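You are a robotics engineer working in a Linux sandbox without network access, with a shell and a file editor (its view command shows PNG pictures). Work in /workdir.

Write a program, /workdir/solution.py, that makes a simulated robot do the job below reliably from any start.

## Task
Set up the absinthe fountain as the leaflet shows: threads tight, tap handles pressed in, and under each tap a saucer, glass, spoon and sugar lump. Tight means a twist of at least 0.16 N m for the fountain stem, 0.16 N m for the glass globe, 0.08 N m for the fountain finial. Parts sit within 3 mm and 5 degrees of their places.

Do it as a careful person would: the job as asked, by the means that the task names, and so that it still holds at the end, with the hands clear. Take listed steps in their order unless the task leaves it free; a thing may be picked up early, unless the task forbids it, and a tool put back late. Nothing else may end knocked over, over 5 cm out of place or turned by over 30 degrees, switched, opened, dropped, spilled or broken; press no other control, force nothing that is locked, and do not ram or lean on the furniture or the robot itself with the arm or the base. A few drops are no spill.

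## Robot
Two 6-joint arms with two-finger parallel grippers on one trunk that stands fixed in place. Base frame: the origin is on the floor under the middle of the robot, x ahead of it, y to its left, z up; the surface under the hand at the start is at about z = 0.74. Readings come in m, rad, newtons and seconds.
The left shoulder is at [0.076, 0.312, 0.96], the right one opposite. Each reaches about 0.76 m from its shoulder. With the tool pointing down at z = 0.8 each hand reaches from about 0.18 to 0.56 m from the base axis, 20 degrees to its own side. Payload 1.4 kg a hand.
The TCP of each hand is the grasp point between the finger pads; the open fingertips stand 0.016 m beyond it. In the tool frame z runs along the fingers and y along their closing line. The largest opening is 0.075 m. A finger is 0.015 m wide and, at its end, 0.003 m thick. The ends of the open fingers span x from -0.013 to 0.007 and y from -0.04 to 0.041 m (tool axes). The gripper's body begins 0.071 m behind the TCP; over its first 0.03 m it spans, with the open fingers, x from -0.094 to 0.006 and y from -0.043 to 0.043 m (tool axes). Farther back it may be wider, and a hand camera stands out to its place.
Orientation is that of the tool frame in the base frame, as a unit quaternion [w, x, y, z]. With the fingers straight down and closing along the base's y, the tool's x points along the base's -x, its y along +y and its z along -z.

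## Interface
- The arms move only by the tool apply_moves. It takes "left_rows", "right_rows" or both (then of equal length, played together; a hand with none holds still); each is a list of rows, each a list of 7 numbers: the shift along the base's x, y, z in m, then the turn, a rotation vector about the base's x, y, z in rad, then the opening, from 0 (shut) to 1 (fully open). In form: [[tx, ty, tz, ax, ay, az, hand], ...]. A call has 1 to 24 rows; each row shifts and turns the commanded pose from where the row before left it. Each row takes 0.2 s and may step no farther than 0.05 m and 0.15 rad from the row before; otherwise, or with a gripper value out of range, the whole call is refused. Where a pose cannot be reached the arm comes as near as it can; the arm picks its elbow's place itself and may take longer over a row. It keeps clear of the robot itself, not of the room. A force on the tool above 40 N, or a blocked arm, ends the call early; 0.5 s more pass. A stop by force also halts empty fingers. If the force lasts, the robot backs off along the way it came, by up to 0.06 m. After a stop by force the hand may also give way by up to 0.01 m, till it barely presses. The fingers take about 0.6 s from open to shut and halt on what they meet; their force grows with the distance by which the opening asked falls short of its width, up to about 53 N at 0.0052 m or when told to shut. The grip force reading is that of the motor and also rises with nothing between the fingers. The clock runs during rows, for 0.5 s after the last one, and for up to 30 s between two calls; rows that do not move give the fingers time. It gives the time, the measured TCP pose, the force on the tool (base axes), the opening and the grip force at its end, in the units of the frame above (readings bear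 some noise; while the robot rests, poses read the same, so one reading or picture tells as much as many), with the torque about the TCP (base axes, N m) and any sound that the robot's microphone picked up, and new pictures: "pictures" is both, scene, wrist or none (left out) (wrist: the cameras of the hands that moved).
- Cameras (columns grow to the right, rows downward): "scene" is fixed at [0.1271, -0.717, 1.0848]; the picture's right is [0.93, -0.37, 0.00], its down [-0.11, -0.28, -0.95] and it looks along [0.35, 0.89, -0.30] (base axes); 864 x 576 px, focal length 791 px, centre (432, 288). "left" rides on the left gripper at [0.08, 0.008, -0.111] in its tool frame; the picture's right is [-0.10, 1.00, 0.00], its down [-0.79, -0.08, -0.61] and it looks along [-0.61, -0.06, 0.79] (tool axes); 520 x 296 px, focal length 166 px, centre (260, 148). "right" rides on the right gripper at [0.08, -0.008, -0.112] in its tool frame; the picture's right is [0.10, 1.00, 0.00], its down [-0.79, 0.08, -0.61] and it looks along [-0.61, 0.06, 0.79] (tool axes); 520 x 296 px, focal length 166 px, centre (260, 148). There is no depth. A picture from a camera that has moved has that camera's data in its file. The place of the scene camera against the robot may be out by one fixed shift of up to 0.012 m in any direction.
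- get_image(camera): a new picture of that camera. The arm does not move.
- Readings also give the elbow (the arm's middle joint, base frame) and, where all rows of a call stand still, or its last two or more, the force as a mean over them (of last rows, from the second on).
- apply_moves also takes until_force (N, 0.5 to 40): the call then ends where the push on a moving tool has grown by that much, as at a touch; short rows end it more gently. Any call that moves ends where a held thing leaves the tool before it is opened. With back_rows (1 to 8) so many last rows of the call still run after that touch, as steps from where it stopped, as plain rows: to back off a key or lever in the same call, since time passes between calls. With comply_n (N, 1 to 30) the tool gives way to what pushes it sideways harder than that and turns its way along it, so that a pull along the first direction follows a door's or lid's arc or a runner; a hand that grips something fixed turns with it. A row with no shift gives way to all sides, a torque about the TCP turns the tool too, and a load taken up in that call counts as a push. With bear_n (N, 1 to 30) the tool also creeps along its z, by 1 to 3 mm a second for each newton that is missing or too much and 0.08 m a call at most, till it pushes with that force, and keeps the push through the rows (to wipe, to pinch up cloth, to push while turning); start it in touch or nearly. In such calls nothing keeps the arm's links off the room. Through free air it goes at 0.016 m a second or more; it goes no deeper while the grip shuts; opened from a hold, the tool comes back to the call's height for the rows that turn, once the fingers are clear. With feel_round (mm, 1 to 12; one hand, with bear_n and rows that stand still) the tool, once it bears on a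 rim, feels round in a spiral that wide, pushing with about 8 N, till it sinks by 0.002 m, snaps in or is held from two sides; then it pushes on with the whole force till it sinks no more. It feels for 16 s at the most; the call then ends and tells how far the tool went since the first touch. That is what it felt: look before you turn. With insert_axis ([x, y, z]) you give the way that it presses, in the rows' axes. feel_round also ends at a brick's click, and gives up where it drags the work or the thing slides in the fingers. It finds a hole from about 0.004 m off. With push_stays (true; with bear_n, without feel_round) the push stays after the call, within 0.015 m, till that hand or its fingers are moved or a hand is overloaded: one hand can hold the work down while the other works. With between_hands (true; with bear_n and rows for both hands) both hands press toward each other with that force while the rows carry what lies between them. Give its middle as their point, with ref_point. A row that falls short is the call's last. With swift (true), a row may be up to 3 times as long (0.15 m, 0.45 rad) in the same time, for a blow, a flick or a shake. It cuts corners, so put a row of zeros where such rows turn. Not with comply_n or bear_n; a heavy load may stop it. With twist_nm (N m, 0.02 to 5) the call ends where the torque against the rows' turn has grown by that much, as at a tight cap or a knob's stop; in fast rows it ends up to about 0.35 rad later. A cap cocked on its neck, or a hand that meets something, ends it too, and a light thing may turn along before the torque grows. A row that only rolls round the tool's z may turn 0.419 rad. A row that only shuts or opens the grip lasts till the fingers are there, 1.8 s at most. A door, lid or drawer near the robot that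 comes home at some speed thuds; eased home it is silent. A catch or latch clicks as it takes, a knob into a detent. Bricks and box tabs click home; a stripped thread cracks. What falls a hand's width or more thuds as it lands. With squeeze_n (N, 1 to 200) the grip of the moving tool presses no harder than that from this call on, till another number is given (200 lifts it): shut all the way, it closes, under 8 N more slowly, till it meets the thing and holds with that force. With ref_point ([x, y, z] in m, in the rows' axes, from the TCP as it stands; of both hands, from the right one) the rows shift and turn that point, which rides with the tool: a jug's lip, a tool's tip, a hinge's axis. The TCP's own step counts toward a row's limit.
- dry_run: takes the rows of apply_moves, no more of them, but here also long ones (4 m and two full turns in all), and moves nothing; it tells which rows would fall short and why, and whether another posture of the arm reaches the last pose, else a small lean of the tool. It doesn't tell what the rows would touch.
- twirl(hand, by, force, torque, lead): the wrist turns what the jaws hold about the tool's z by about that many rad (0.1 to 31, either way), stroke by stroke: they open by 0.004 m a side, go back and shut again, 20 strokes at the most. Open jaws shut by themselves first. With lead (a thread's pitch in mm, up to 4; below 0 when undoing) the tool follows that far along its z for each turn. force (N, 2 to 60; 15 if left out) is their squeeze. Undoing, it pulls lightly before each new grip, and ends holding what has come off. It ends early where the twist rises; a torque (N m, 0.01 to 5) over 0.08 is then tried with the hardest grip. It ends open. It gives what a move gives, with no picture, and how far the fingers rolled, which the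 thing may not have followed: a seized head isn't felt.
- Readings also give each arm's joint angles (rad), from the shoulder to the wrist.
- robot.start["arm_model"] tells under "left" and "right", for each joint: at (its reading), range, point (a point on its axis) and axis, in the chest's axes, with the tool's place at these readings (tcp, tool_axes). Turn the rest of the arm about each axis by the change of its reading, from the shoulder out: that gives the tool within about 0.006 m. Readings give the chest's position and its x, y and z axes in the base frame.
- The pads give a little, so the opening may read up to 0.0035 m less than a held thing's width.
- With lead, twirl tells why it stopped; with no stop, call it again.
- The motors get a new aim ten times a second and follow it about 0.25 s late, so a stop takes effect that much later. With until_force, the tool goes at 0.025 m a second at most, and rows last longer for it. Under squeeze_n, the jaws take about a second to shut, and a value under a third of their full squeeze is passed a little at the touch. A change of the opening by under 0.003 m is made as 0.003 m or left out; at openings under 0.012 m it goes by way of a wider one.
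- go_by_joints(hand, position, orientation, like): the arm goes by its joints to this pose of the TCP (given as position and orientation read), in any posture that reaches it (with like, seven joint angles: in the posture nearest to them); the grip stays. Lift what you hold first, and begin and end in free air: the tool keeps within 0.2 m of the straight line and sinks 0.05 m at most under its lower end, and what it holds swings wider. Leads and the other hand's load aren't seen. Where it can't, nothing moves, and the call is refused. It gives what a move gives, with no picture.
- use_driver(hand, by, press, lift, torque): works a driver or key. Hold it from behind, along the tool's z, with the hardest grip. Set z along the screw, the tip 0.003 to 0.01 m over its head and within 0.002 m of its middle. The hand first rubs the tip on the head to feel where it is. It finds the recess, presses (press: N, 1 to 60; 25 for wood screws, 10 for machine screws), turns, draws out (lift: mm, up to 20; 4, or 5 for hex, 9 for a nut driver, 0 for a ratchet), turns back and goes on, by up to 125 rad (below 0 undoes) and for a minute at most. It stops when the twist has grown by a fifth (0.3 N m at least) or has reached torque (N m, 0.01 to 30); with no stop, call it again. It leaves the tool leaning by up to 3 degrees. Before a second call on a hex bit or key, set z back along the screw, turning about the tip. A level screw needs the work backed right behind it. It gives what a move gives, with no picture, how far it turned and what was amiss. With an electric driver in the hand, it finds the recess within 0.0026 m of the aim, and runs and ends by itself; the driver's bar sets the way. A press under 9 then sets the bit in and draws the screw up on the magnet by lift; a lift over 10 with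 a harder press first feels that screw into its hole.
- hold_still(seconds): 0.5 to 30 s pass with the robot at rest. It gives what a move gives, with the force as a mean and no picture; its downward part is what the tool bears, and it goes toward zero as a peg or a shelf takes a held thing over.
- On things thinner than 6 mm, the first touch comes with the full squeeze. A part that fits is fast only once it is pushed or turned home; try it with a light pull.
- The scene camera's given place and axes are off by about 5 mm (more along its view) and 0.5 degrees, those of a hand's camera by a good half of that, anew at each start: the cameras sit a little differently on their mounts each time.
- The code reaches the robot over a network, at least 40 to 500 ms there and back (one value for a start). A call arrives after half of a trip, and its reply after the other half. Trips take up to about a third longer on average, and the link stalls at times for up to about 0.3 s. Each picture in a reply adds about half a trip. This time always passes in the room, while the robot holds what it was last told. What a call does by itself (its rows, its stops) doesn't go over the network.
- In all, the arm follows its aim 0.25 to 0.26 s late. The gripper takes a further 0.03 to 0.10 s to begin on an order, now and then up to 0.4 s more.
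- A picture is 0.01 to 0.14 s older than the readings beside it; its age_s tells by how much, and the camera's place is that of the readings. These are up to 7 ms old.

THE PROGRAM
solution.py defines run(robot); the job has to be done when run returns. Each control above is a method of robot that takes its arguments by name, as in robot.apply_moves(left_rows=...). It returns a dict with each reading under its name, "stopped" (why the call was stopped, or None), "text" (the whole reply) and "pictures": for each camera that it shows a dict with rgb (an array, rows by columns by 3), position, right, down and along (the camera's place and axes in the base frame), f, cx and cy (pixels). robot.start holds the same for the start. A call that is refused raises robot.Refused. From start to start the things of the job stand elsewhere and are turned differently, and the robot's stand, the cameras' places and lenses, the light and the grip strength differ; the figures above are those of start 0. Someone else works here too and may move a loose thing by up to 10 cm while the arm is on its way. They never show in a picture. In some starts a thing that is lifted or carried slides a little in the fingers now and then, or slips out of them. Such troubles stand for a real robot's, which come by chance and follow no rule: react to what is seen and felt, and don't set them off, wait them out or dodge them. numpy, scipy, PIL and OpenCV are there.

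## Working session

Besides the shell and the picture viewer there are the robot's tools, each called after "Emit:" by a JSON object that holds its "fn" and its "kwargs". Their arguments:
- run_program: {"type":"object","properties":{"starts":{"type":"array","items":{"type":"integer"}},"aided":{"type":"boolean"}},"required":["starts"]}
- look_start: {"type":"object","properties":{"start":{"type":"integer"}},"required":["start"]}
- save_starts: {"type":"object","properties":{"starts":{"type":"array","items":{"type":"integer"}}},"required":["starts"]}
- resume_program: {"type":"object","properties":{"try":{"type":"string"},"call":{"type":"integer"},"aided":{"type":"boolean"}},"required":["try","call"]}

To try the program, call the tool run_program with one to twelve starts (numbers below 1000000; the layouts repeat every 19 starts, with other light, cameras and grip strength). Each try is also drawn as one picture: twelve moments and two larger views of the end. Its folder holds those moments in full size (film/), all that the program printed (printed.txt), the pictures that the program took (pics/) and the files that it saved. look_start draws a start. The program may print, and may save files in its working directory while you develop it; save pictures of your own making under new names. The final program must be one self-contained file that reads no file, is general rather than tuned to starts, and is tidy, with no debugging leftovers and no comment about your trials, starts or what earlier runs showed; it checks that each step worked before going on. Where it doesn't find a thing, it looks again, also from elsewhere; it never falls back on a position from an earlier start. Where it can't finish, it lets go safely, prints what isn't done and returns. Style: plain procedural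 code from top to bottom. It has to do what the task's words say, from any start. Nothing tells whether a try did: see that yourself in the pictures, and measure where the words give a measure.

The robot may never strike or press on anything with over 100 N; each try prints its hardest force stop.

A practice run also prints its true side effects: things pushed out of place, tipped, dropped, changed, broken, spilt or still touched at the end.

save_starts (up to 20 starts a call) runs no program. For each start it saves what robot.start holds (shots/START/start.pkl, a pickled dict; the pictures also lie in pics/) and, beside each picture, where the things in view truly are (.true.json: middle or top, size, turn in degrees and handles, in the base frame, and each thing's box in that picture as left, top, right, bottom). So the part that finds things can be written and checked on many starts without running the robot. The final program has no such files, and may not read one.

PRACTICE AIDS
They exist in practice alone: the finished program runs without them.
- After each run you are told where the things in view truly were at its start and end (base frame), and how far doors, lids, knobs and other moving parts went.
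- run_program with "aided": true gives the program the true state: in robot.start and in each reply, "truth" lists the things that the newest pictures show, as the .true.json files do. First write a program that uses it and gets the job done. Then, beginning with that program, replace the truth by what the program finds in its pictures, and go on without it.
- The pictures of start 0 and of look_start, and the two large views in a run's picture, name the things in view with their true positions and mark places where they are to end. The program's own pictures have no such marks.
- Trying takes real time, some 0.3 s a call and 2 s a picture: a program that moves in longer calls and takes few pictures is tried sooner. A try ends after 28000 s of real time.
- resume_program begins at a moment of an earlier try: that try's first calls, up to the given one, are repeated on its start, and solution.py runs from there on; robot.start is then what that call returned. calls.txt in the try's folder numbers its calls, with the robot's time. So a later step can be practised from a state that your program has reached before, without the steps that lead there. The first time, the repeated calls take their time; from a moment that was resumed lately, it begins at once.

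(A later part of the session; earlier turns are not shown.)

```bash
cd /workdir; cat src/arm.py src/calib.py
```

```text
STIFFNESS = np.array([80.0, 80.0, 80.0, 10.0, 10.0, 10.0])
STICTION = np.array([2.5, 3.5, 3.5, 3.5, 3.0, 2.5]) * 1e-3
LINK_MASSES = [(1, 1.47, (0, 0, 0.132)), (2, 0.98, (0.12, 0, 0.054)), (3, 0.47, (0.06, 0, 0)),
               (4, 0.4, (0, 0, 0)), (5, 0.7, (-0.035, 0, -0.09))]
MAX_GAP = 0.075
MAX_LAG = 0.075

S = Bag(robot=None, now=None, aim={}, gap={}, sag={}, held={}, offset={}, flex={}, mount={}, things={}, views=[], fields={}, grips={})


class Trouble(Exception):
    """A step did not go as planned and has to be tried again."""


def jacobian(hand, q, point=None):
    """Turn (first three rows) and shift of a point riding on the tool, for each joint."""
    frames, s = links(hand, q), SIDE[hand]
    point = frames[5][..., :3, 3] if point is None else point
    axes = np.stack([k * f[..., :3, i] for f, i, k in zip(frames, (2, 1, 1, 1, 2, 2), (-s, 1, 1, 1, s, -s))], -2)
    origins = np.stack([frames[k][..., :3, 3] for k in (0, 1, 2, 3, 4, 4)], -2)
    return np.swapaxes(np.concatenate([axes, np.cross(axes, point[..., None, :] - origins)], -1), -1, -2)


def own_torque(hand, q):
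    frames, torque = links(hand, q), np.zeros(np.shape(q))
    for k, mass, centre in LINK_MASSES:
        torque[..., :k + 1] -= 9.81 * mass * jacobian(hand, q, carry(frames[k], np.array(centre, float)))[..., 5, :k + 1]
    return torque


def weight_torque(hand, q, form, places):
    return -9.81 * form.mass * jacobian(hand, q, carry(places, form.weight_at))[..., 5, :]


def load_torque(hand, q):
    held = S.held[hand]
    return weight_torque(hand, q, held.shape, fk(hand, q) @ held.in_hand) if held else np.zeros(np.shape(q))


def told_joints(hand, q, torque):
    """The joint command at which the true angles are q, under outside torques."""
    return q - S.offset[hand] - S.flex[hand] * (own_torque(hand, q - S.offset[hand]) + torque) - torque / STIFFNESS


def read_joints(hand):
    q = np.array(S.now[hand + "_joint angles"])[JOINTS]
    J = jacobian(hand, q)[3:]
    return q + J.T @ np.linalg.solve(J @ J.T + 0.05 * np.eye(3), S.now[hand + "_position"] - fk(hand, q)[:3, 3])


def borne_torque(hand):
    """The torques that bend an arm now: its own weight, and what holds the joints off their command."""
    q = read_joints(hand)
    return own_torque(hand, q) + STIFFNESS * (q - aimed(hand))


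def joints(hand):
    return read_joints(hand) + S.offset[hand] + S.flex[hand] * borne_torque(hand)


def tool(hand):
    return fk(hand, joints(hand))


def gap(hand):
    return S.now[hand + "_finger_gap"]


def call(name, **arguments):
    S.now = getattr(S.robot, name)(**arguments)
    return S.now


def motor_aim(hand, q, wrench=np.zeros(6)):
    """The joint command that holds the true joint angles q against the load, and exerts a twist and a push."""
    return told_joints(hand, q, load_torque(hand, q) - wrench @ jacobian(hand, q)) + S.sag[hand]


def rows_to(hand, aims, gaps):
    T = np.concatenate([S.aim[hand][None], fk(hand, np.clip(aims, Q_LOW + 0.02, Q_HIGH - 0.02))])
    turns = rotvec(T[1:, :3, :3] @ np.swapaxes(T[:-1, :3, :3], 1, 2))
    return np.c_[np.diff(T[:, :3, 3], axis=0), turns, np.clip(np.broadcast_to(gaps, len(turns)) / MAX_GAP, 0, 1)], T[1:]


def send(hand, aims, gaps=None, **options):
    """Plays a list of joint commands, one for each row; tells why it stopped early, if it did."""
    gaps = S.gap[hand] if gaps is None else np.asarray(gaps, float)
    rows, poses = rows_to(hand, np.atleast_2d(aims), gaps)
    call("apply_moves", **{hand + "_rows": rows.tolist()}, pictures="none", **options)
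    S.aim[hand], S.gap[hand] = poses[-1], float(np.ravel(gaps)[-1])
    if S.now["stopped"] or "short" in S.now["text"]:
        q = read_joints(hand)
        S.aim[hand], S.sag[hand] = fk(hand, q - load_torque(hand, q) / STIFFNESS), np.zeros(6)
        return S.now["stopped"] or "fell short"
    return None


def aimed(hand):
    return ik(hand, S.aim[hand])[0]


def follow(hand, path, speed=1.0, wrench=np.zeros(6), **options):
    """Moves through true joint angles, easing in and out; speed 1 is about 0.17 m a second."""
    path = np.concatenate([aimed(hand)[None], motor_aim(hand, np.atleast_2d(path), wrench)])
    fine = np.concatenate([np.linspace(a, b, 12, endpoint=False) for a, b in zip(path, path[1:])] + [path[-1:]])
    T = fk(hand, fine)
    turn = np.linalg.norm(rotvec(T[1:, :3, :3] @ np.swapaxes(T[:-1, :3, :3], 1, 2)), axis=1)
    cost = np.maximum(np.linalg.norm(np.diff(T[:, :3, 3], axis=0), axis=1) / 0.034, turn / 0.135)
    far = np.r_[0, np.cumsum(np.maximum(cost, np.abs(np.diff(fine, axis=0)).max(1) / 0.16) + 1e-9)] / speed
    legs = int(np.ceil(far[-1] / 21))
    for leg in range(legs):
        count = int(np.ceil(far[-1] / legs)) + 2
        pace = np.minimum(1, np.minimum(np.arange(1, count + 1), np.arange(count, 0, -1)) / 2.5)
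        at = (leg + np.cumsum(pace) / pace.sum()) * far[-1] / legs
        aims = np.stack([np.interp(at, far, fine[:, j]) for j in range(6)], 1)
        step = np.diff(np.r_[aimed(hand)[None], aims], axis=0)
        stopped = send(hand, aims + STICTION * np.tanh(np.cumsum(step[::-1], 0)[::-1] / 0.004) * (speed < 0.6), **options)
        if stopped:
            return stopped
    return None


def settle(hand, goal, point=np.zeros(3), tolerance=0.0008, tries=7):
    """Brings a point that rides on the tool precisely to where it is at the goal's true joint angles."""
    for turn in range(tries):
        q = joints(hand)
        here = carry(fk(hand, q), point)
        miss, step = carry(fk(hand, goal), point) - here, (goal - q) * (np.abs(goal - q) > 0.012)
        if norm(miss) < tolerance * (1 + turn / 10) and np.abs(step).max() < 0.025:
            break
        J = jacobian(hand, q, here)[3:]
        step[:3] += np.linalg.solve(J[:, :3].T @ J[:, :3] + 0.002 * np.eye(3), J[:, :3].T @ (miss - J @ step))
        send(hand, [aimed(hand) + np.clip(step, -0.04, 0.04)] * 2)
    S.sag[hand] = S.sag[hand] + aimed(hand) - motor_aim(hand, goal)
CAMERA_AXES = [[-0.0976, 0.9952, 0.0], [-0.7868, -0.0772, -0.6123], [-0.6094, -0.0598, 0.7906]]
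CAMERA_PLACE = (0.080, 0.0079, -0.1115)
USUAL_FLEX = rad([0.0, 0.042, 0.025, 0.32, 0.62, 0.35])


def nominal_mount(hand):
    s = SIDE[hand]
    u, _, vt = np.linalg.svd(np.array(CAMERA_AXES).T * [[s, 1, 1], [1, s, s], [s, 1, 1]])
    return pose(u @ vt, np.multiply(CAMERA_PLACE, (1, s, 1)))


def snap(hand):
    """A new picture of a hand's camera, with all that is needed to place it."""
    picture = S.robot.get_image(camera=hand)["pictures"][hand]
    view = Bag(hand=hand, rgb=np.asarray(picture["rgb"], np.uint8), f=picture["f"], read=read_joints(hand), gap=gap(hand),
               centre=np.array([picture["cx"], picture["cy"]]) - 0.5, torque=borne_torque(hand),
               time=S.now["clock"], gaps={h: gap(h) for h in HANDS}, facing=read_joints(other(hand)),
               facing_torque=borne_torque(other(hand)))
    place_view(view)
    prepare(view)
    return view


def place_view(view, play=0.0):
    view.q = view.read + S.offset[view.hand] + S.flex[view.hand] * view.torque + play
    view.tool = fk(view.hand, view.q)
    view.pose = view.tool @ S.mount[view.hand]
    partner = other(view.hand)
    q = view.facing + S.offset[partner] + S.flex[partner] * view.facing_torque
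    view.tools = {view.hand: view.tool, partner: fk(partner, q)}
    view.arm = np.c_[arm_balls(partner, q, 0), RADII][np.r_[:ARM_COUNT, -7:0]]


def project(view, points):
    """Pixels and depths of points in the base frame."""
    local = (points - view.pose[:3, 3]) @ view.pose[:3, :3]
    return local[..., :2] / np.maximum(local[..., 2:], 1e-3) * view.f + view.centre, local[..., 2]


def camera_rays(view, pixels):
    return unit(np.concatenate([(pixels - view.centre) / view.f, np.ones(np.shape(pixels)[:-1] + (1,))], -1))


def describe(view):
    grey = (255 * (cv2.cvtColor(view.rgb, cv2.COLOR_RGB2GRAY) / 255) ** 0.7).astype(np.uint8)
    sift = cv2.SIFT_create(900, contrastThreshold=0.015, enable_precise_upscale=True)
    spots, looks = sift.detectAndCompute(grey, cv2.erode(1 - view.mask, np.ones((9, 9))))
    view.spots = camera_rays(view, np.array([k.pt for k in spots]))
    view.sizes = np.array([k.size for k in spots])
    view.looks = np.sqrt(looks / looks.sum(1, keepdims=True))


def match_views(views):
    """Pairs of like spots, as rows of view, spot, view, spot."""
    pairs = []
    for i, a in enumerate(views):
        for j, b in enumerate(views[:i]):
            likeness = a.looks @ b.looks.T
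            best = likeness.argmax(1)
            top = np.partition(likeness, -2, 1)[:, -2:]
            ia = np.nonzero((1 - top[:, 1] < 0.62 * (1 - top[:, 0])) & (likeness.argmax(0)[best] == np.arange(len(best))))[0]
            pairs.append(np.c_[np.full(len(ia), i), ia, np.full(len(ia), j), best[ia]])
    return np.concatenate(pairs)


def ray_miss(a, b, base):
    return (np.cross(a, b) * base).sum(1) / np.sqrt((np.cross(base, a) ** 2 + np.cross(base, b) ** 2).sum(1) + 1e-7)


def calibrate(views, pairs, mount_terms=None):
    """Finds joint offsets, joint flex and camera mounts that make the rays of matched spots meet."""
    count = len(views)
    first = np.cumsum([0] + [len(v.spots) for v in views])
    spots, sizes = np.concatenate([v.spots for v in views]), np.concatenate([v.sizes for v in views])
    ia, ib = first[pairs[:, 0]] + pairs[:, 1], first[pairs[:, 2]] + pairs[:, 3]
    uses = np.bincount(np.r_[ia, ib])
    noise = (0.25 + 0.035 * (sizes[ia] + sizes[ib])) / views[0].f * np.sqrt(spots[ia, 2] * spots[ib, 2])
    spread = np.r_[np.tile(np.r_[rad([2.0, 0.3, 0.3, 3, 3, 3]), 0.2 * USUAL_FLEX + 1e-6, [rad(0.3)] * 3, 0.003, 0.003, 0.005], 2),
                   np.tile(rad([0.04, 0.04, 0.05, 0.08, 0.08, 0.08]), count)]
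    x = np.zeros(len(spread))
    for k, hand in enumerate(HANDS):
        change = inv(nominal_mount(hand)) @ S.mount[hand]
        x[18 * k:18 * k + 18] = np.r_[S.offset[hand], S.flex[hand] - USUAL_FLEX, rotvec(change[:3, :3]), change[:3, 3]]
    for tolerance in [40, 30, 20, 15, 10, 7, 5, 4, 3, 2, 2, 2, 2, 2, 0]:
        for k, hand in enumerate(HANDS):
            own = x[18 * k:18 * k + 18]
            S.offset[hand], S.flex[hand] = own[:6].copy(), USUAL_FLEX + own[6:12]
            S.mount[hand] = nominal_mount(hand) @ pose(rot(own[12:15]), own[15:])
        chain = np.zeros((count, 6, len(x)))
        for i, v in enumerate(views):
            place_view(v, x[36 + 6 * i:42 + 6 * i])
            J, k = jacobian(v.hand, v.q, v.pose[:3, 3]), 18 * HANDS.index(v.hand)
            chain[i, :, k:k + 18] = np.c_[J, J * v.torque, np.kron(np.eye(2), v.pose[:3, :3])]
            chain[i, :, 36 + 6 * i:42 + 6 * i] = J
        poses = np.array([v.pose for v in views])
        a = np.einsum("nij,nj->ni", poses[pairs[:, 0], :3, :3], spots[ia])
        b = np.einsum("nij,nj->ni", poses[pairs[:, 2], :3, :3], spots[ib])
        base = poses[pairs[:, 0], :3, 3] - poses[pairs[:, 2], :3, 3]
        miss = ray_miss(a, b, base)
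        if tolerance == 0:
            break
        shifts = np.stack([ray_miss(a, b, base + 1e-6 * e) - miss for e in np.eye(3)], 1) * 1e6
        turns_a = np.stack([ray_miss(a + 1e-6 * np.cross(e, a), b, base) - miss for e in np.eye(3)], 1) * 1e6
        turns_b = -turns_a - np.cross(base, shifts)
        weight = 1 / (1 + (miss / noise / tolerance) ** 2) / noise / np.sqrt((uses[ia] + uses[ib]) / 2) / max(1, tolerance / 6)
        columns = np.c_[6 * pairs[:, :1] + np.arange(6), 6 * pairs[:, 2:3] + np.arange(6)]
        J = sparse.csr_matrix(((np.c_[turns_a, shifts, turns_b, -shifts] * weight[:, None]).ravel(), columns.ravel(),
                               12 * np.arange(len(miss) + 1)), shape=(len(miss), 6 * count))
        chain = chain.reshape(6 * count, -1)
        H = chain.T @ (J.T @ J).toarray() @ chain + np.diag(spread ** -2.0)
        g = chain.T @ (J.T @ (miss * weight)) + x / spread ** 2
        for k, hand in enumerate(HANDS):
            if mount_terms:
                span = slice(18 * k + 12, 18 * k + 18)
                information, measured = mount_terms[hand]
                H[span, span] += information
                g[span] += information @ (x[span] - measured)
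        x -= np.linalg.solve(H, g)
    S.calibration = Bag(x=x, doubt=np.linalg.inv(H)[:36, :36])
    return np.abs(miss) < 2.5 * noise
```

```bash
cd /workdir; cat src/sight.py src/plan.py
```

```text
THIRDS = np.full(3, 1 / 3, np.float32)


def ramp(x, low, high):
    return np.clip((x - low) / (high - low), 0, 1)


def lookup(image, pixels):
    pixels = np.float32(pixels)
    return cv2.remap(image, pixels[..., 0], pixels[..., 1], cv2.INTER_LINEAR, borderMode=cv2.BORDER_REPLICATE)


def tints(view, rgb):
    """Warmth and yellow-green of colours, whatever their brightness and the camera's cast."""
    red, green, blue = (rgb[..., k] * view.balance[k] for k in range(3))
    total = red + green + blue + 30
    return (red - blue) / total, (green - (red + blue) / 2) / total, total / 3 - 10


def likeness(view, rgb, material):
    """How well colours suit a material, from 0 to 1."""
    warm, green, light = tints(view, rgb)
    if material == GOLD:
        return np.maximum(ramp(warm, 0.08, 0.2) * ramp(green, -0.002, 0.025), ramp(light, 190, 220) * ramp(green, 0.008, 0.025))
    if material == WOOD:
        return ramp(warm, 0.07, 0.14) * ramp(green, 0.025, 0.005) * ramp(green, -0.1, -0.06)
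    if material == RED:
        return ramp(green, -0.06, -0.12) * ramp(warm, 0.08, 0.18)
    if material == BLUE:
        return ramp(warm, -0.08, -0.18)
    if material == BLACK:
        return ramp(light, 0.8 * view.level, 0.5 * view.level)
    return ramp(light, 1.2 * view.level, 1.8 * view.level) * ramp(np.abs(warm), 0.14, 0.08)


def prepare(view):
    """Measures a picture's colour cast, the brightness of its greys and its grain."""
    rgb = np.float32(view.rgb[::3, ::3]).reshape(-1, 3)
    light = rgb.mean(1)
    grey = rgb[(np.ptp(rgb, axis=1) < 0.35 * light) & (light > 25) & (light < 235)]
    ratio = np.median(grey / grey.mean(1, keepdims=True), 0) if len(grey) > 100 else np.ones(3)
    view.mask, view.balance = hand_mask(view), np.float32(1 / ratio)
    view.level = float(np.clip(np.percentile(light, 45), 45, 110))
    view.grain = float(np.median(np.abs(np.diff(np.float32(view.rgb[::4, :, 1]), 2, axis=1)))) / 1.65 + 0.5


def place_in(view, thing):
    return thing.pose if thing.hand is None else view.tools[thing.hand] @ thing.in_hand


def behind_hand(view, points):
    return lookup(view.mask, project(view, np.atleast_2d(points))[0][None])[0] > 0


def screens_before(view, centre, size, skip=()):
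    """The pieces of the hands and the known things that may hide something round a point."""
    way = view.pose[:3, 3] - centre
    items = [(t.shape, place_in(view, t), 0.0006) for t in S.things.values() if t.name not in skip and t.since <= view.time]
    items += [(form, view.tools[hand] @ place, -0.0008) for hand in HANDS for form, place in hand_parts(view.gaps[hand])]
    screens = [screen for item in items for screen in opaque(*item)]
    frames, boxes = np.array([frame for _, frame, _ in screens]), np.array([piece.box for piece, _, _ in screens])
    share = np.linspace(0, 0.95, 20)[:, None]
    line = carry(inv(frames), centre + share * way)
    away = norm(np.maximum(np.maximum(boxes[:, :1] - line, line - boxes[:, 1:]), 0), axis=-1)
    return [screen for screen, near in zip(screens, (away < (1 - share.T) * size + norm(way) / 40).any(1)) if near]


def behind_arm(view, points):
    balls, rays = view.arm[:, :3] - view.pose[:3, 3], points - view.pose[:3, 3]
    along, length = balls @ rays.T, rays ** 2 @ np.ones(3)
    nearest = np.clip(along / length, 0, 1)
    return (nearest * (nearest * length - 2 * along) < (view.arm[:, 3] ** 2 - balls ** 2 @ np.ones(3))[:, None]).any(0)


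def in_picture(view, pixels, depth, border=3):
    return (depth > 0.02) & (np.abs(pixels[..., 0] - view.centre[0]) < view.centre[0] - border) & (
        np.abs(pixels[..., 1] - view.centre[1]) < view.centre[1] - border)


def edges_in(view, form, place, screens=(), most=200):
    """The edges of a shape that a picture should show."""
    points, normals, materials, outline = contour(form, place, view.pose[:3, 3])
    pixels, depth = project(view, points)
    kept = np.nonzero(in_picture(view, pixels, depth))[0]
    spacing = 1.6
    kept = kept[thinned(pixels[kept], spacing)]
    if len(kept) > 1.5 * most:
        kept = kept[thinned(pixels[kept], spacing * len(kept) / most / 1.2)]
    kept = kept[~blocked(opaque(form, place) + list(screens), points[kept], view.pose[:3, 3]) & ~behind_arm(view, points[kept])]
    across = unit((normals[kept] @ view.pose[:3, :3])[:, :2])
    return Bag(points=points[kept], normals=normals[kept], pixels=pixels[kept], depth=depth[kept], across=across,
               materials=materials[kept], outline=outline[kept])


def edge_profiles(view, edges, reach):
    """How strongly the picture shows each edge at offsets across it, in half pixels from -reach to reach."""
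    offsets = np.arange(-2 * reach - 3, 2 * reach + 4) / 2
    line = edges.pixels[:, None] + offsets[:, None] * edges.across[:, None]
    along = edges.across[:, None, ::-1] * (0.9, -0.9)
    image = view.rgb
    left, middle, right = (np.float32(lookup(image, line + k * along)) for k in (-1, 0, 1))
    colours = (left + middle + right) / 3
    step = colours[:, 4:-2] - colours[:, 2:-4]
    change = np.sqrt(np.maximum(3 * step ** 2 @ THIRDS - 2 * (step @ THIRDS) ** 2, 0))
    sideways = np.sqrt((right - left)[:, 3:-3] ** 2 @ THIRDS) / 1.8
    floor = view.grain + 0.045 * (colours[:, 3:-3] @ THIRDS + 20)
    strength = change ** 2 / (change ** 2 + floor ** 2 + 2 * sideways ** 2)
    cue = np.full(strength.shape, 0.3)
    for material in (GOLD, WOOD, RED, BLUE, WHITE):
        rows = (edges.materials == material) & edges.outline
        if rows.any():
            like = likeness(view, colours[rows], material)
            cue[rows] = np.clip(like[:, :-6] - like[:, 6:], -0.4, 1)
    return strength * (0.45 + 0.55 * cue), change


def peaks_of(strength, change):
    """Keeps the strengths only where the change is at its steepest, and tells the offsets of those places."""
    before, here, after = change[:, :-2], change[:, 1:-1], change[:, 2:]
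    shift = np.clip((after - before) / np.maximum(2 * (2 * here - before - after), 1e-6), -0.5, 0.5)
    offsets = (np.arange(here.shape[1]) - (here.shape[1] - 1) / 2 + shift) / 2
    return strength[:, 1:-1] * ((here >= before) & (here > after)) * np.sqrt(np.sqrt(here / (here.max(1, keepdims=True) + 1e-6))), offsets


def edge_slopes(view, edges, place):
    """Pixels that each edge moves across itself for a turn about, and a shift along, the shape's own axes."""
    R = view.pose[:3, :3]
    pull = np.c_[edges.across, -((edges.pixels - view.centre) / view.f * edges.across).sum(1)] @ R.T * (view.f / edges.depth)[:, None]
    return np.c_[np.cross(edges.points - place[:3, 3], pull) @ place[:3, :3], pull @ place[:3, :3]]


def guess(form, place, spread, skip=(), hand=None):
    """A shape's supposed place, in the base frame or a hand's tool frame; spread is its covariance in the shape's own axes."""
    return Bag(form=form, start=place, place=place, prior=np.linalg.inv(spread), skip=skip, hand=hand)


def edge_misses(view, form, place, screens, width):
    """How far each edge lies from the likeliest edge of the picture near it, with its weight, and how well the picture bears it out."""
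    edges = edges_in(view, form, place, screens)
    if len(edges.points) < 8:
        return None
    scale = view.f / np.median(edges.depth)
    sigma = np.hypot(width * scale, 0.7)
    strength, offsets = peaks_of(*edge_profiles(view, edges, int(min(2.2 * sigma + 2, 24))))
    weights = strength * np.exp(-0.5 * (offsets / sigma) ** 2)
    best = np.arange(len(weights)), weights.argmax(1)
    weight = weights[best] ** 2 / (weights.sum(1) + 0.05) / (0.3 + 0.15 * sigma + 0.0002 * scale) ** 2 / max(3, len(weights) / 25)
    support = (strength * np.exp(-0.5 * (offsets / np.hypot(0.8, 0.0005 * scale)) ** 2)).max(1).mean()
    return Bag(slopes=np.c_[edge_slopes(view, edges, place), edges.across], miss=offsets[best], weight=weight, support=support, scale=scale)


def fit(guesses, views, ranges=(0.004, 0.002, 0.001, 0.0005, 0.0003)):
    """Fits the places of shapes to the edges in pictures, allowing each picture a small shift of its own."""
    size, holders = 6 * len(guesses), [item.hand for item in guesses]
    for item in guesses:
        item.frames = [np.eye(4) if item.hand is None else view.tools[item.hand] for view in views]
        item.screens = [screens_before(view, carry(frame @ item.start, item.form.centre), item.form.size + 0.01, item.skip)
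                        for view, frame in zip(views, item.frames)]
    for width in ranges:
        H, g = linalg.block_diag(*[item.prior for item in guesses]), []
        for item in guesses:
            moved = inv(item.start) @ item.place
            g = np.r_[g, -item.prior @ np.r_[rotvec(moved[:3, :3]), moved[:3, 3]]]
            item.each, item.counts = np.zeros((2, len(views)))
        for v, view in enumerate(views):
            A, b, shaky = np.zeros((size + 2, size + 2)), np.zeros(size + 2), 0.15
            for k, item in enumerate(guesses):
                seen = edge_misses(view, item.form, item.frames[v] @ item.place, item.screens[v], width)
                if seen:
                    own = np.r_[6 * k:6 * k + 6, size, size + 1]
                    A[np.ix_(own, own)] += seen.slopes.T @ (seen.slopes * seen.weight[:, None])
                    b[own] += seen.slopes.T @ (seen.weight * seen.miss)
                    item.each[v], item.counts[v] = seen.support, len(seen.miss)
                    shaky = shaky if view.hand in holders else np.hypot(0.3, 0.0005 * len(guesses) * seen.scale)
            share = A[:size, size:] @ np.linalg.inv(A[size:, size:] + np.eye(2) / shaky ** 2)
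            H, g = H + A[:size, :size] - share @ A[size:, :size], g + b[:size] - share @ b[size:]
        for item, step in zip(guesses, np.linalg.solve(H, g).reshape(-1, 6)):
            item.place = item.place @ pose(rot(step[:3]), step[3:])
    for k, item in enumerate(guesses):
        weights = np.sqrt(np.minimum(item.counts, 100))
        item.spread, item.support = np.linalg.inv(H)[6 * k:6 * k + 6, 6 * k:6 * k + 6], float(item.each @ weights / (weights.sum() + 1e-9))
    return guesses[0]


def doubt(place, shift, lift, tilt, turn, up=EZ):
    """A covariance in a shape's own axes, from spreads (m, rad) across and about the upright."""
    axis = place[:3, :3].T @ up
    along = np.outer(axis, axis)
    result = np.zeros((6, 6))
    result[:3, :3] = turn ** 2 * along + tilt ** 2 * (np.eye(3) - along)
    result[3:, 3:] = lift ** 2 * along + shift ** 2 * (np.eye(3) - along)
    return result
FINGER_LAYERS = [(14.5, -9, 3), (10.5, -12, 4), (6, -16, 5), (0.5, -21, 6.5), (-6, -27, 8.5), (-14, -35, 11),
                 (-24, -44, 14), (-36, -58, 18), (-50, -90, 24), (-62, -94, 24)]
FINGER_BALLS = np.array([(x, thick / 2, z, thick / 2) for z, back, thick in FINGER_LAYERS
                         for x in np.linspace(6 - thick / 2, back + thick / 2, 5 if z > -45 else 7)]) / 1000
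PALM_BALLS = np.array([(x, y, -82, 17) for x in (-9, -32, -56, -79) for y in (-32, -11, 11, 32)]
                      + [(-44, 0, z, 35) for z in (-110, -135, -160)] + [(-82, 0, -105, 19)]
                      + [(x, 0, -120, 10) for x in (-4, 10, 24, 38, 52, 66)]) / 1000
ARM_BALLS = [(1, [(0, 0, z, 0.045) for z in (0.08, 0.14, 0.2)] + [(0, 0, UPPER, 0.058)]),
             (2, [(x, 0, FORE_Z, 0.043) for x in (0.05, 0.1, 0.15, 0.2)] + [(FORE_X, 0, FORE_Z, 0.047)]),
             (3, [(0.035, 0, 0.02, 0.044), (WRIST, 0, 0.058, 0.047), (WRIST, 0, 0.005, 0.046)])]
ARM_COUNT = sum(len(balls) for _, balls in ARM_BALLS)
HAND_RADII = np.r_[FINGER_BALLS[:, 3], FINGER_BALLS[:, 3], PALM_BALLS[:, 3], 0.023]
RADII = np.r_[[ball[3] for _, balls in ARM_BALLS for ball in balls], HAND_RADII]
JOINT_REACH = np.array([0.55, 0.6, 0.45, 0.28, 0.2, 0.13])


def hand_balls(hand, opening):
    """The middles of balls that fill the gripper and its camera, in the tool frame."""
    finger = FINGER_BALLS[:, :3] + np.multiply.outer(opening, EY / 2)[..., None, :]
    body = np.r_[PALM_BALLS[:, :3], [(0.088, 0.008 * SIDE[hand], -0.121)]]
    return np.concatenate([finger, finger * (1, -1, 1), np.broadcast_to(body, finger.shape[:-2] + body.shape)], -2)


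def arm_balls(hand, q, opening):
    frames = links(hand, q)
    return np.concatenate([carry(frames[k], np.array(b)[:, :3]) for k, b in ARM_BALLS] + [carry(frames[5], hand_balls(hand, opening))], -2)


def other(hand):
    return HANDS[hand == "left"]


def world_pose(thing):
    return thing.pose if thing.hand is None else tool(thing.hand) @ thing.in_hand


def room_for(points, radii, skip=(), cap=0.03):
    """Least distance from each row of balls to the things in the room."""
    flat, sizes = points.reshape(-1, 3), np.broadcast_to(radii, points.shape[:-1]).ravel()
    least = np.full(len(flat), cap)
    low, high = flat.T - sizes - cap, flat.T + sizes + cap
    lowest, highest = low.min(1), high.max(1)
    for name, thing in S.things.items():
        if name in skip:
            continue
        corners = carry(thing.pose, thing.shape.corners)
        a, b = corners.min(0), corners.max(0)
        if (a < highest).all() and (b > lowest).all():
            near = np.nonzero((low[2] < b[2]) & (high[1] > a[1]) & (low[1] < b[1]) & (high[0] > a[0]) & (low[0] < b[0]) & (high[2] > a[2]))[0]
            local = (flat[near] - thing.pose[:3, 3]) @ thing.pose[:3, :3]
            least[near] = np.minimum(least[near], pieces_distance(thing.shape.pieces, local) - sizes[near])
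    return least.reshape(points.shape[:-1]).min(-1)


def room_between(points, radii, others):
    """Least distance from each row of balls to the balls of the other arm."""
    flat = points.reshape(-1, 3)
    least = np.full(len(flat), np.inf)
    near = np.nonzero(((flat > others.min(0) - 0.15) & (flat < others.max(0) + 0.15)).all(1))[0]
    for some in np.array_split(near, len(near) // 8000 + 1):
        square = (flat[some] ** 2).sum(1) + (others ** 2).sum(1)[:, None] - 2 * others @ flat[some].T
        least[some] = (np.sqrt(np.maximum(square, 0)) - RADII[:, None]).min(0)
    return (least.reshape(points.shape[:-1]) - radii).min(-1)


def clearance(hand, q, opening=None, skip=(), load=True, partner=True):
    """Room left round an arm and what it holds, for each row of true joint angles."""
    q, held = np.atleast_2d(q), S.held[hand]
    points = arm_balls(hand, q, max(S.gap[hand], gap(hand)) if opening is None else opening)
    skip = tuple(skip) + ((held.name,) if held else ())
    x, y, z = np.moveaxis(points[:, ARM_COUNT:], -1, 0)
    body = np.minimum(np.hypot(x - 0.06, y - 0.3 * SIDE[hand]) - 0.05, x - np.where(z < 0.87, 0.14, 0.09))
    result = np.minimum(room_for(points, RADII, skip), (body - HAND_RADII).min(1))
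    cargo = carry(fk(hand, q) @ held.in_hand, held.shape.skin) if held and load else None
    if cargo is not None:
        result = np.minimum(result, np.minimum(room_for(cargo, 0.0, skip), cargo[..., 0].min(1) - 0.14))
    if partner:
        others = arm_balls(other(hand), joints(other(hand)), gap(other(hand)))
        result = np.minimum(result, room_between(points, RADII, others))
        if cargo is not None:
            result = np.minimum(result, room_between(cargo[:, ::3], 0.002, others))
    return result


def within_limits(q):
    return np.minimum(q - Q_LOW, Q_HIGH - q).min(-1) - 0.03


def laden_room(hand, q, form, places):
    """The room that is left when a load makes the arm sag: an arm too far off its command counts as blocked."""
    told = told_joints(hand, q, weight_torque(hand, q, form, places))
    return np.minimum(within_limits(told), 12 * (MAX_LAG - norm(fk(hand, told)[..., :3, 3] - fk(hand, q)[..., :3, 3], axis=-1)))


def solve(hand, T):
    """True joint angles for true tool poses, with the room that the limits leave (below 0: out of reach)."""
    q, inside = ik(hand, T)
    stretch = np.where(inside < np.minimum(q - Q_LOW, Q_HIGH - q).min(-1), inside, 1.0)
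    room = np.minimum(within_limits(q - S.offset[hand]), np.minimum(stretch, q[..., 2] - 0.36))
    held = S.held[hand]
    return q, np.minimum(room, laden_room(hand, q, held.shape, T @ held.in_hand)) if held else room


def between(a, b, step=0.012):
    return np.linspace(a, b, int(np.abs(b - a) @ JOINT_REACH / step) + 2)


def route(hand, goal, margin=0.02, skip=()):
    """A path of joint angles from where the arm is to the goal that keeps clear of everything known."""
    start = joints(hand)
    ends = fk(hand, np.array([start, goal]))[:, :3, 3]
    tight = np.minimum(clearance(hand, [start, goal], skip=skip) - 0.002, margin)

    def free(a, b):
        line = between(a, b)
        for q in (line[len(line) // 8::4], line):
            away = norm(fk(hand, q)[:, None, :3, 3] - ends, axis=-1) + 0.05 * np.abs(q[:, None] - [start, goal]).max(-1)
            if (clearance(hand, q, skip=skip) < np.minimum((tight + 0.15 * away).min(1), margin)).any():
                return False
        return True

    if free(start, goal):
        return np.array([goal])
    trees = [[(start, None)], [(goal, None)]]
    for turn in range(500):
        grown, facing = trees[turn % 2], trees[1 - turn % 2]
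        seed = grown[rng.integers(len(grown))][0] if turn % 4 < 2 or turn < 12 else (start + goal) / 2
        T = fk(hand, seed)
        scatter = rng.choice([0.3, 1.0, 2.0])
        shift = rng.normal(size=3) * 0.03 * scatter + rng.uniform(0, 0.1) * EZ - rng.uniform(0, 0.08) * T[:3, 2]
        q, inside = solve(hand, pose(rot(rng.normal(size=3) * 0.15 * scatter) @ T[:3, :3], T[:3, 3] + shift))
        if inside < 0 or clearance(hand, q, skip=skip)[0] < min(tight.min() + 0.003, margin):
            continue
        nearest = min(grown, key=lambda node: np.abs(node[0] - q) @ JOINT_REACH)
        if not free(nearest[0], q):
            continue
        grown.append((q, nearest))
        for link in sorted(facing, key=lambda node: np.abs(node[0] - q) @ JOINT_REACH)[:2]:
            if free(q, link[0]):
                halves = [[], []]
                for half, node in zip(halves, (grown[-1], link) if turn % 2 == 0 else (link, grown[-1])):
                    while node:
                        half.append(node[0])
                        node = node[1]
                path = halves[0][::-1] + halves[1]
                for i in range(len(path) - 2, 0, -1):
                    if free(path[i - 1], path[i + 1]):
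                        del path[i]
                return np.array(path[1:])
    raise Trouble(f"no clear way for the {hand} arm")


def travel(hand, goal, speed=1.0, margin=0.02, skip=()):
    """Moves by a clear route to true joint angles."""
    path, S.sag[hand] = route(hand, goal, margin, skip), np.zeros(6)
    stopped = follow(hand, path, speed)
    if stopped and norm(tool(hand)[:3, 3] - fk(hand, goal)[:3, 3]) > 0.02:
        raise Trouble(f"the {hand} arm was held up: {stopped}")


def shifted(T, shifts):
    return pose(T[:3, :3], T[:3, 3] + shifts)


def way_out(hand, T, opening, loaded=False, skip=()):
    """The best short straight way by which the tool, or what it holds, gets clear from a tight place.

    It gives the shifts along that way and a cost, or None.
    """
    back = -T[:3, 2]
    ways = [unit(back + k * up()) * length for k in (0, 0.5, 1.5, 50) for length in (0.03, 0.055)]
    ways += [unit(back + k * T[:3, 0]) * 0.04 for k in (-0.7, 0.7)]
    if loaded:
        ways = ways[2:8] + [length * (axis_turn(2, a) @ unit((1, 0, rise))) for a in np.arange(12) * np.pi / 6
                            for rise, length in ((0.08, 0.06), (0.3, 0.1), (1, 0.06))]
    share = np.array([0.06, 0.15, 0.3, 0.45, 0.6, 0.8, 1])
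    shifts = np.array(ways)[:, None] * share[:, None] + loaded * 0.002 * up()
    first = clearance(hand, solve(hand, T)[0], opening, skip, partner=False)[0]
    q, reach = solve(hand, shifted(T, shifts))
    for some in np.split(np.arange(len(ways)), [6] if loaded else []):
        some = some[reach[some].min(1) > 0]
        if len(some):
            room = clearance(hand, q[some].reshape(-1, 6), opening, skip, partner=False).reshape(len(some), -1)
            cost = 60 * (0.02 - np.minimum(room[:, -1], 0.02)) + 100 * (0.008 - np.minimum(room, 0.008)).mean(1) + 3 * norm(shifts[some, -1], axis=1)
            cost[(room.min(1) < min(first - 0.001, 0.002)) | (room[:, -1] < 0.006)] = np.inf
            if cost.min() < (1.0 if loaded and some[0] < 6 else np.inf):
                return Bag(shifts=shifts[some[cost.argmin()]], cost=cost.min())
    return None


def add_thing(name, form, place):
    S.things[name] = Bag(name=name, kind=name.rstrip(" 12"), shape=form, pose=place, hand=None, in_hand=None, grip=None, since=0.0,
                         parent=None, lost=False)
    return S.things[name]


def hand_mask(view):
    """Where the hand hides the room in its own camera's picture."""
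    mask = np.zeros(view.rgb.shape[:2], np.uint8)
    pixels, depth = project(view, carry(view.tool, hand_balls(view.hand, view.gap)[:-7]))
    for (u, v), d, r in zip(pixels, depth, HAND_RADII):
        cv2.circle(mask, (int(u), int(v)), int((r + 0.002) / d * view.f * 1.1), 1, -1)
    return mask
```

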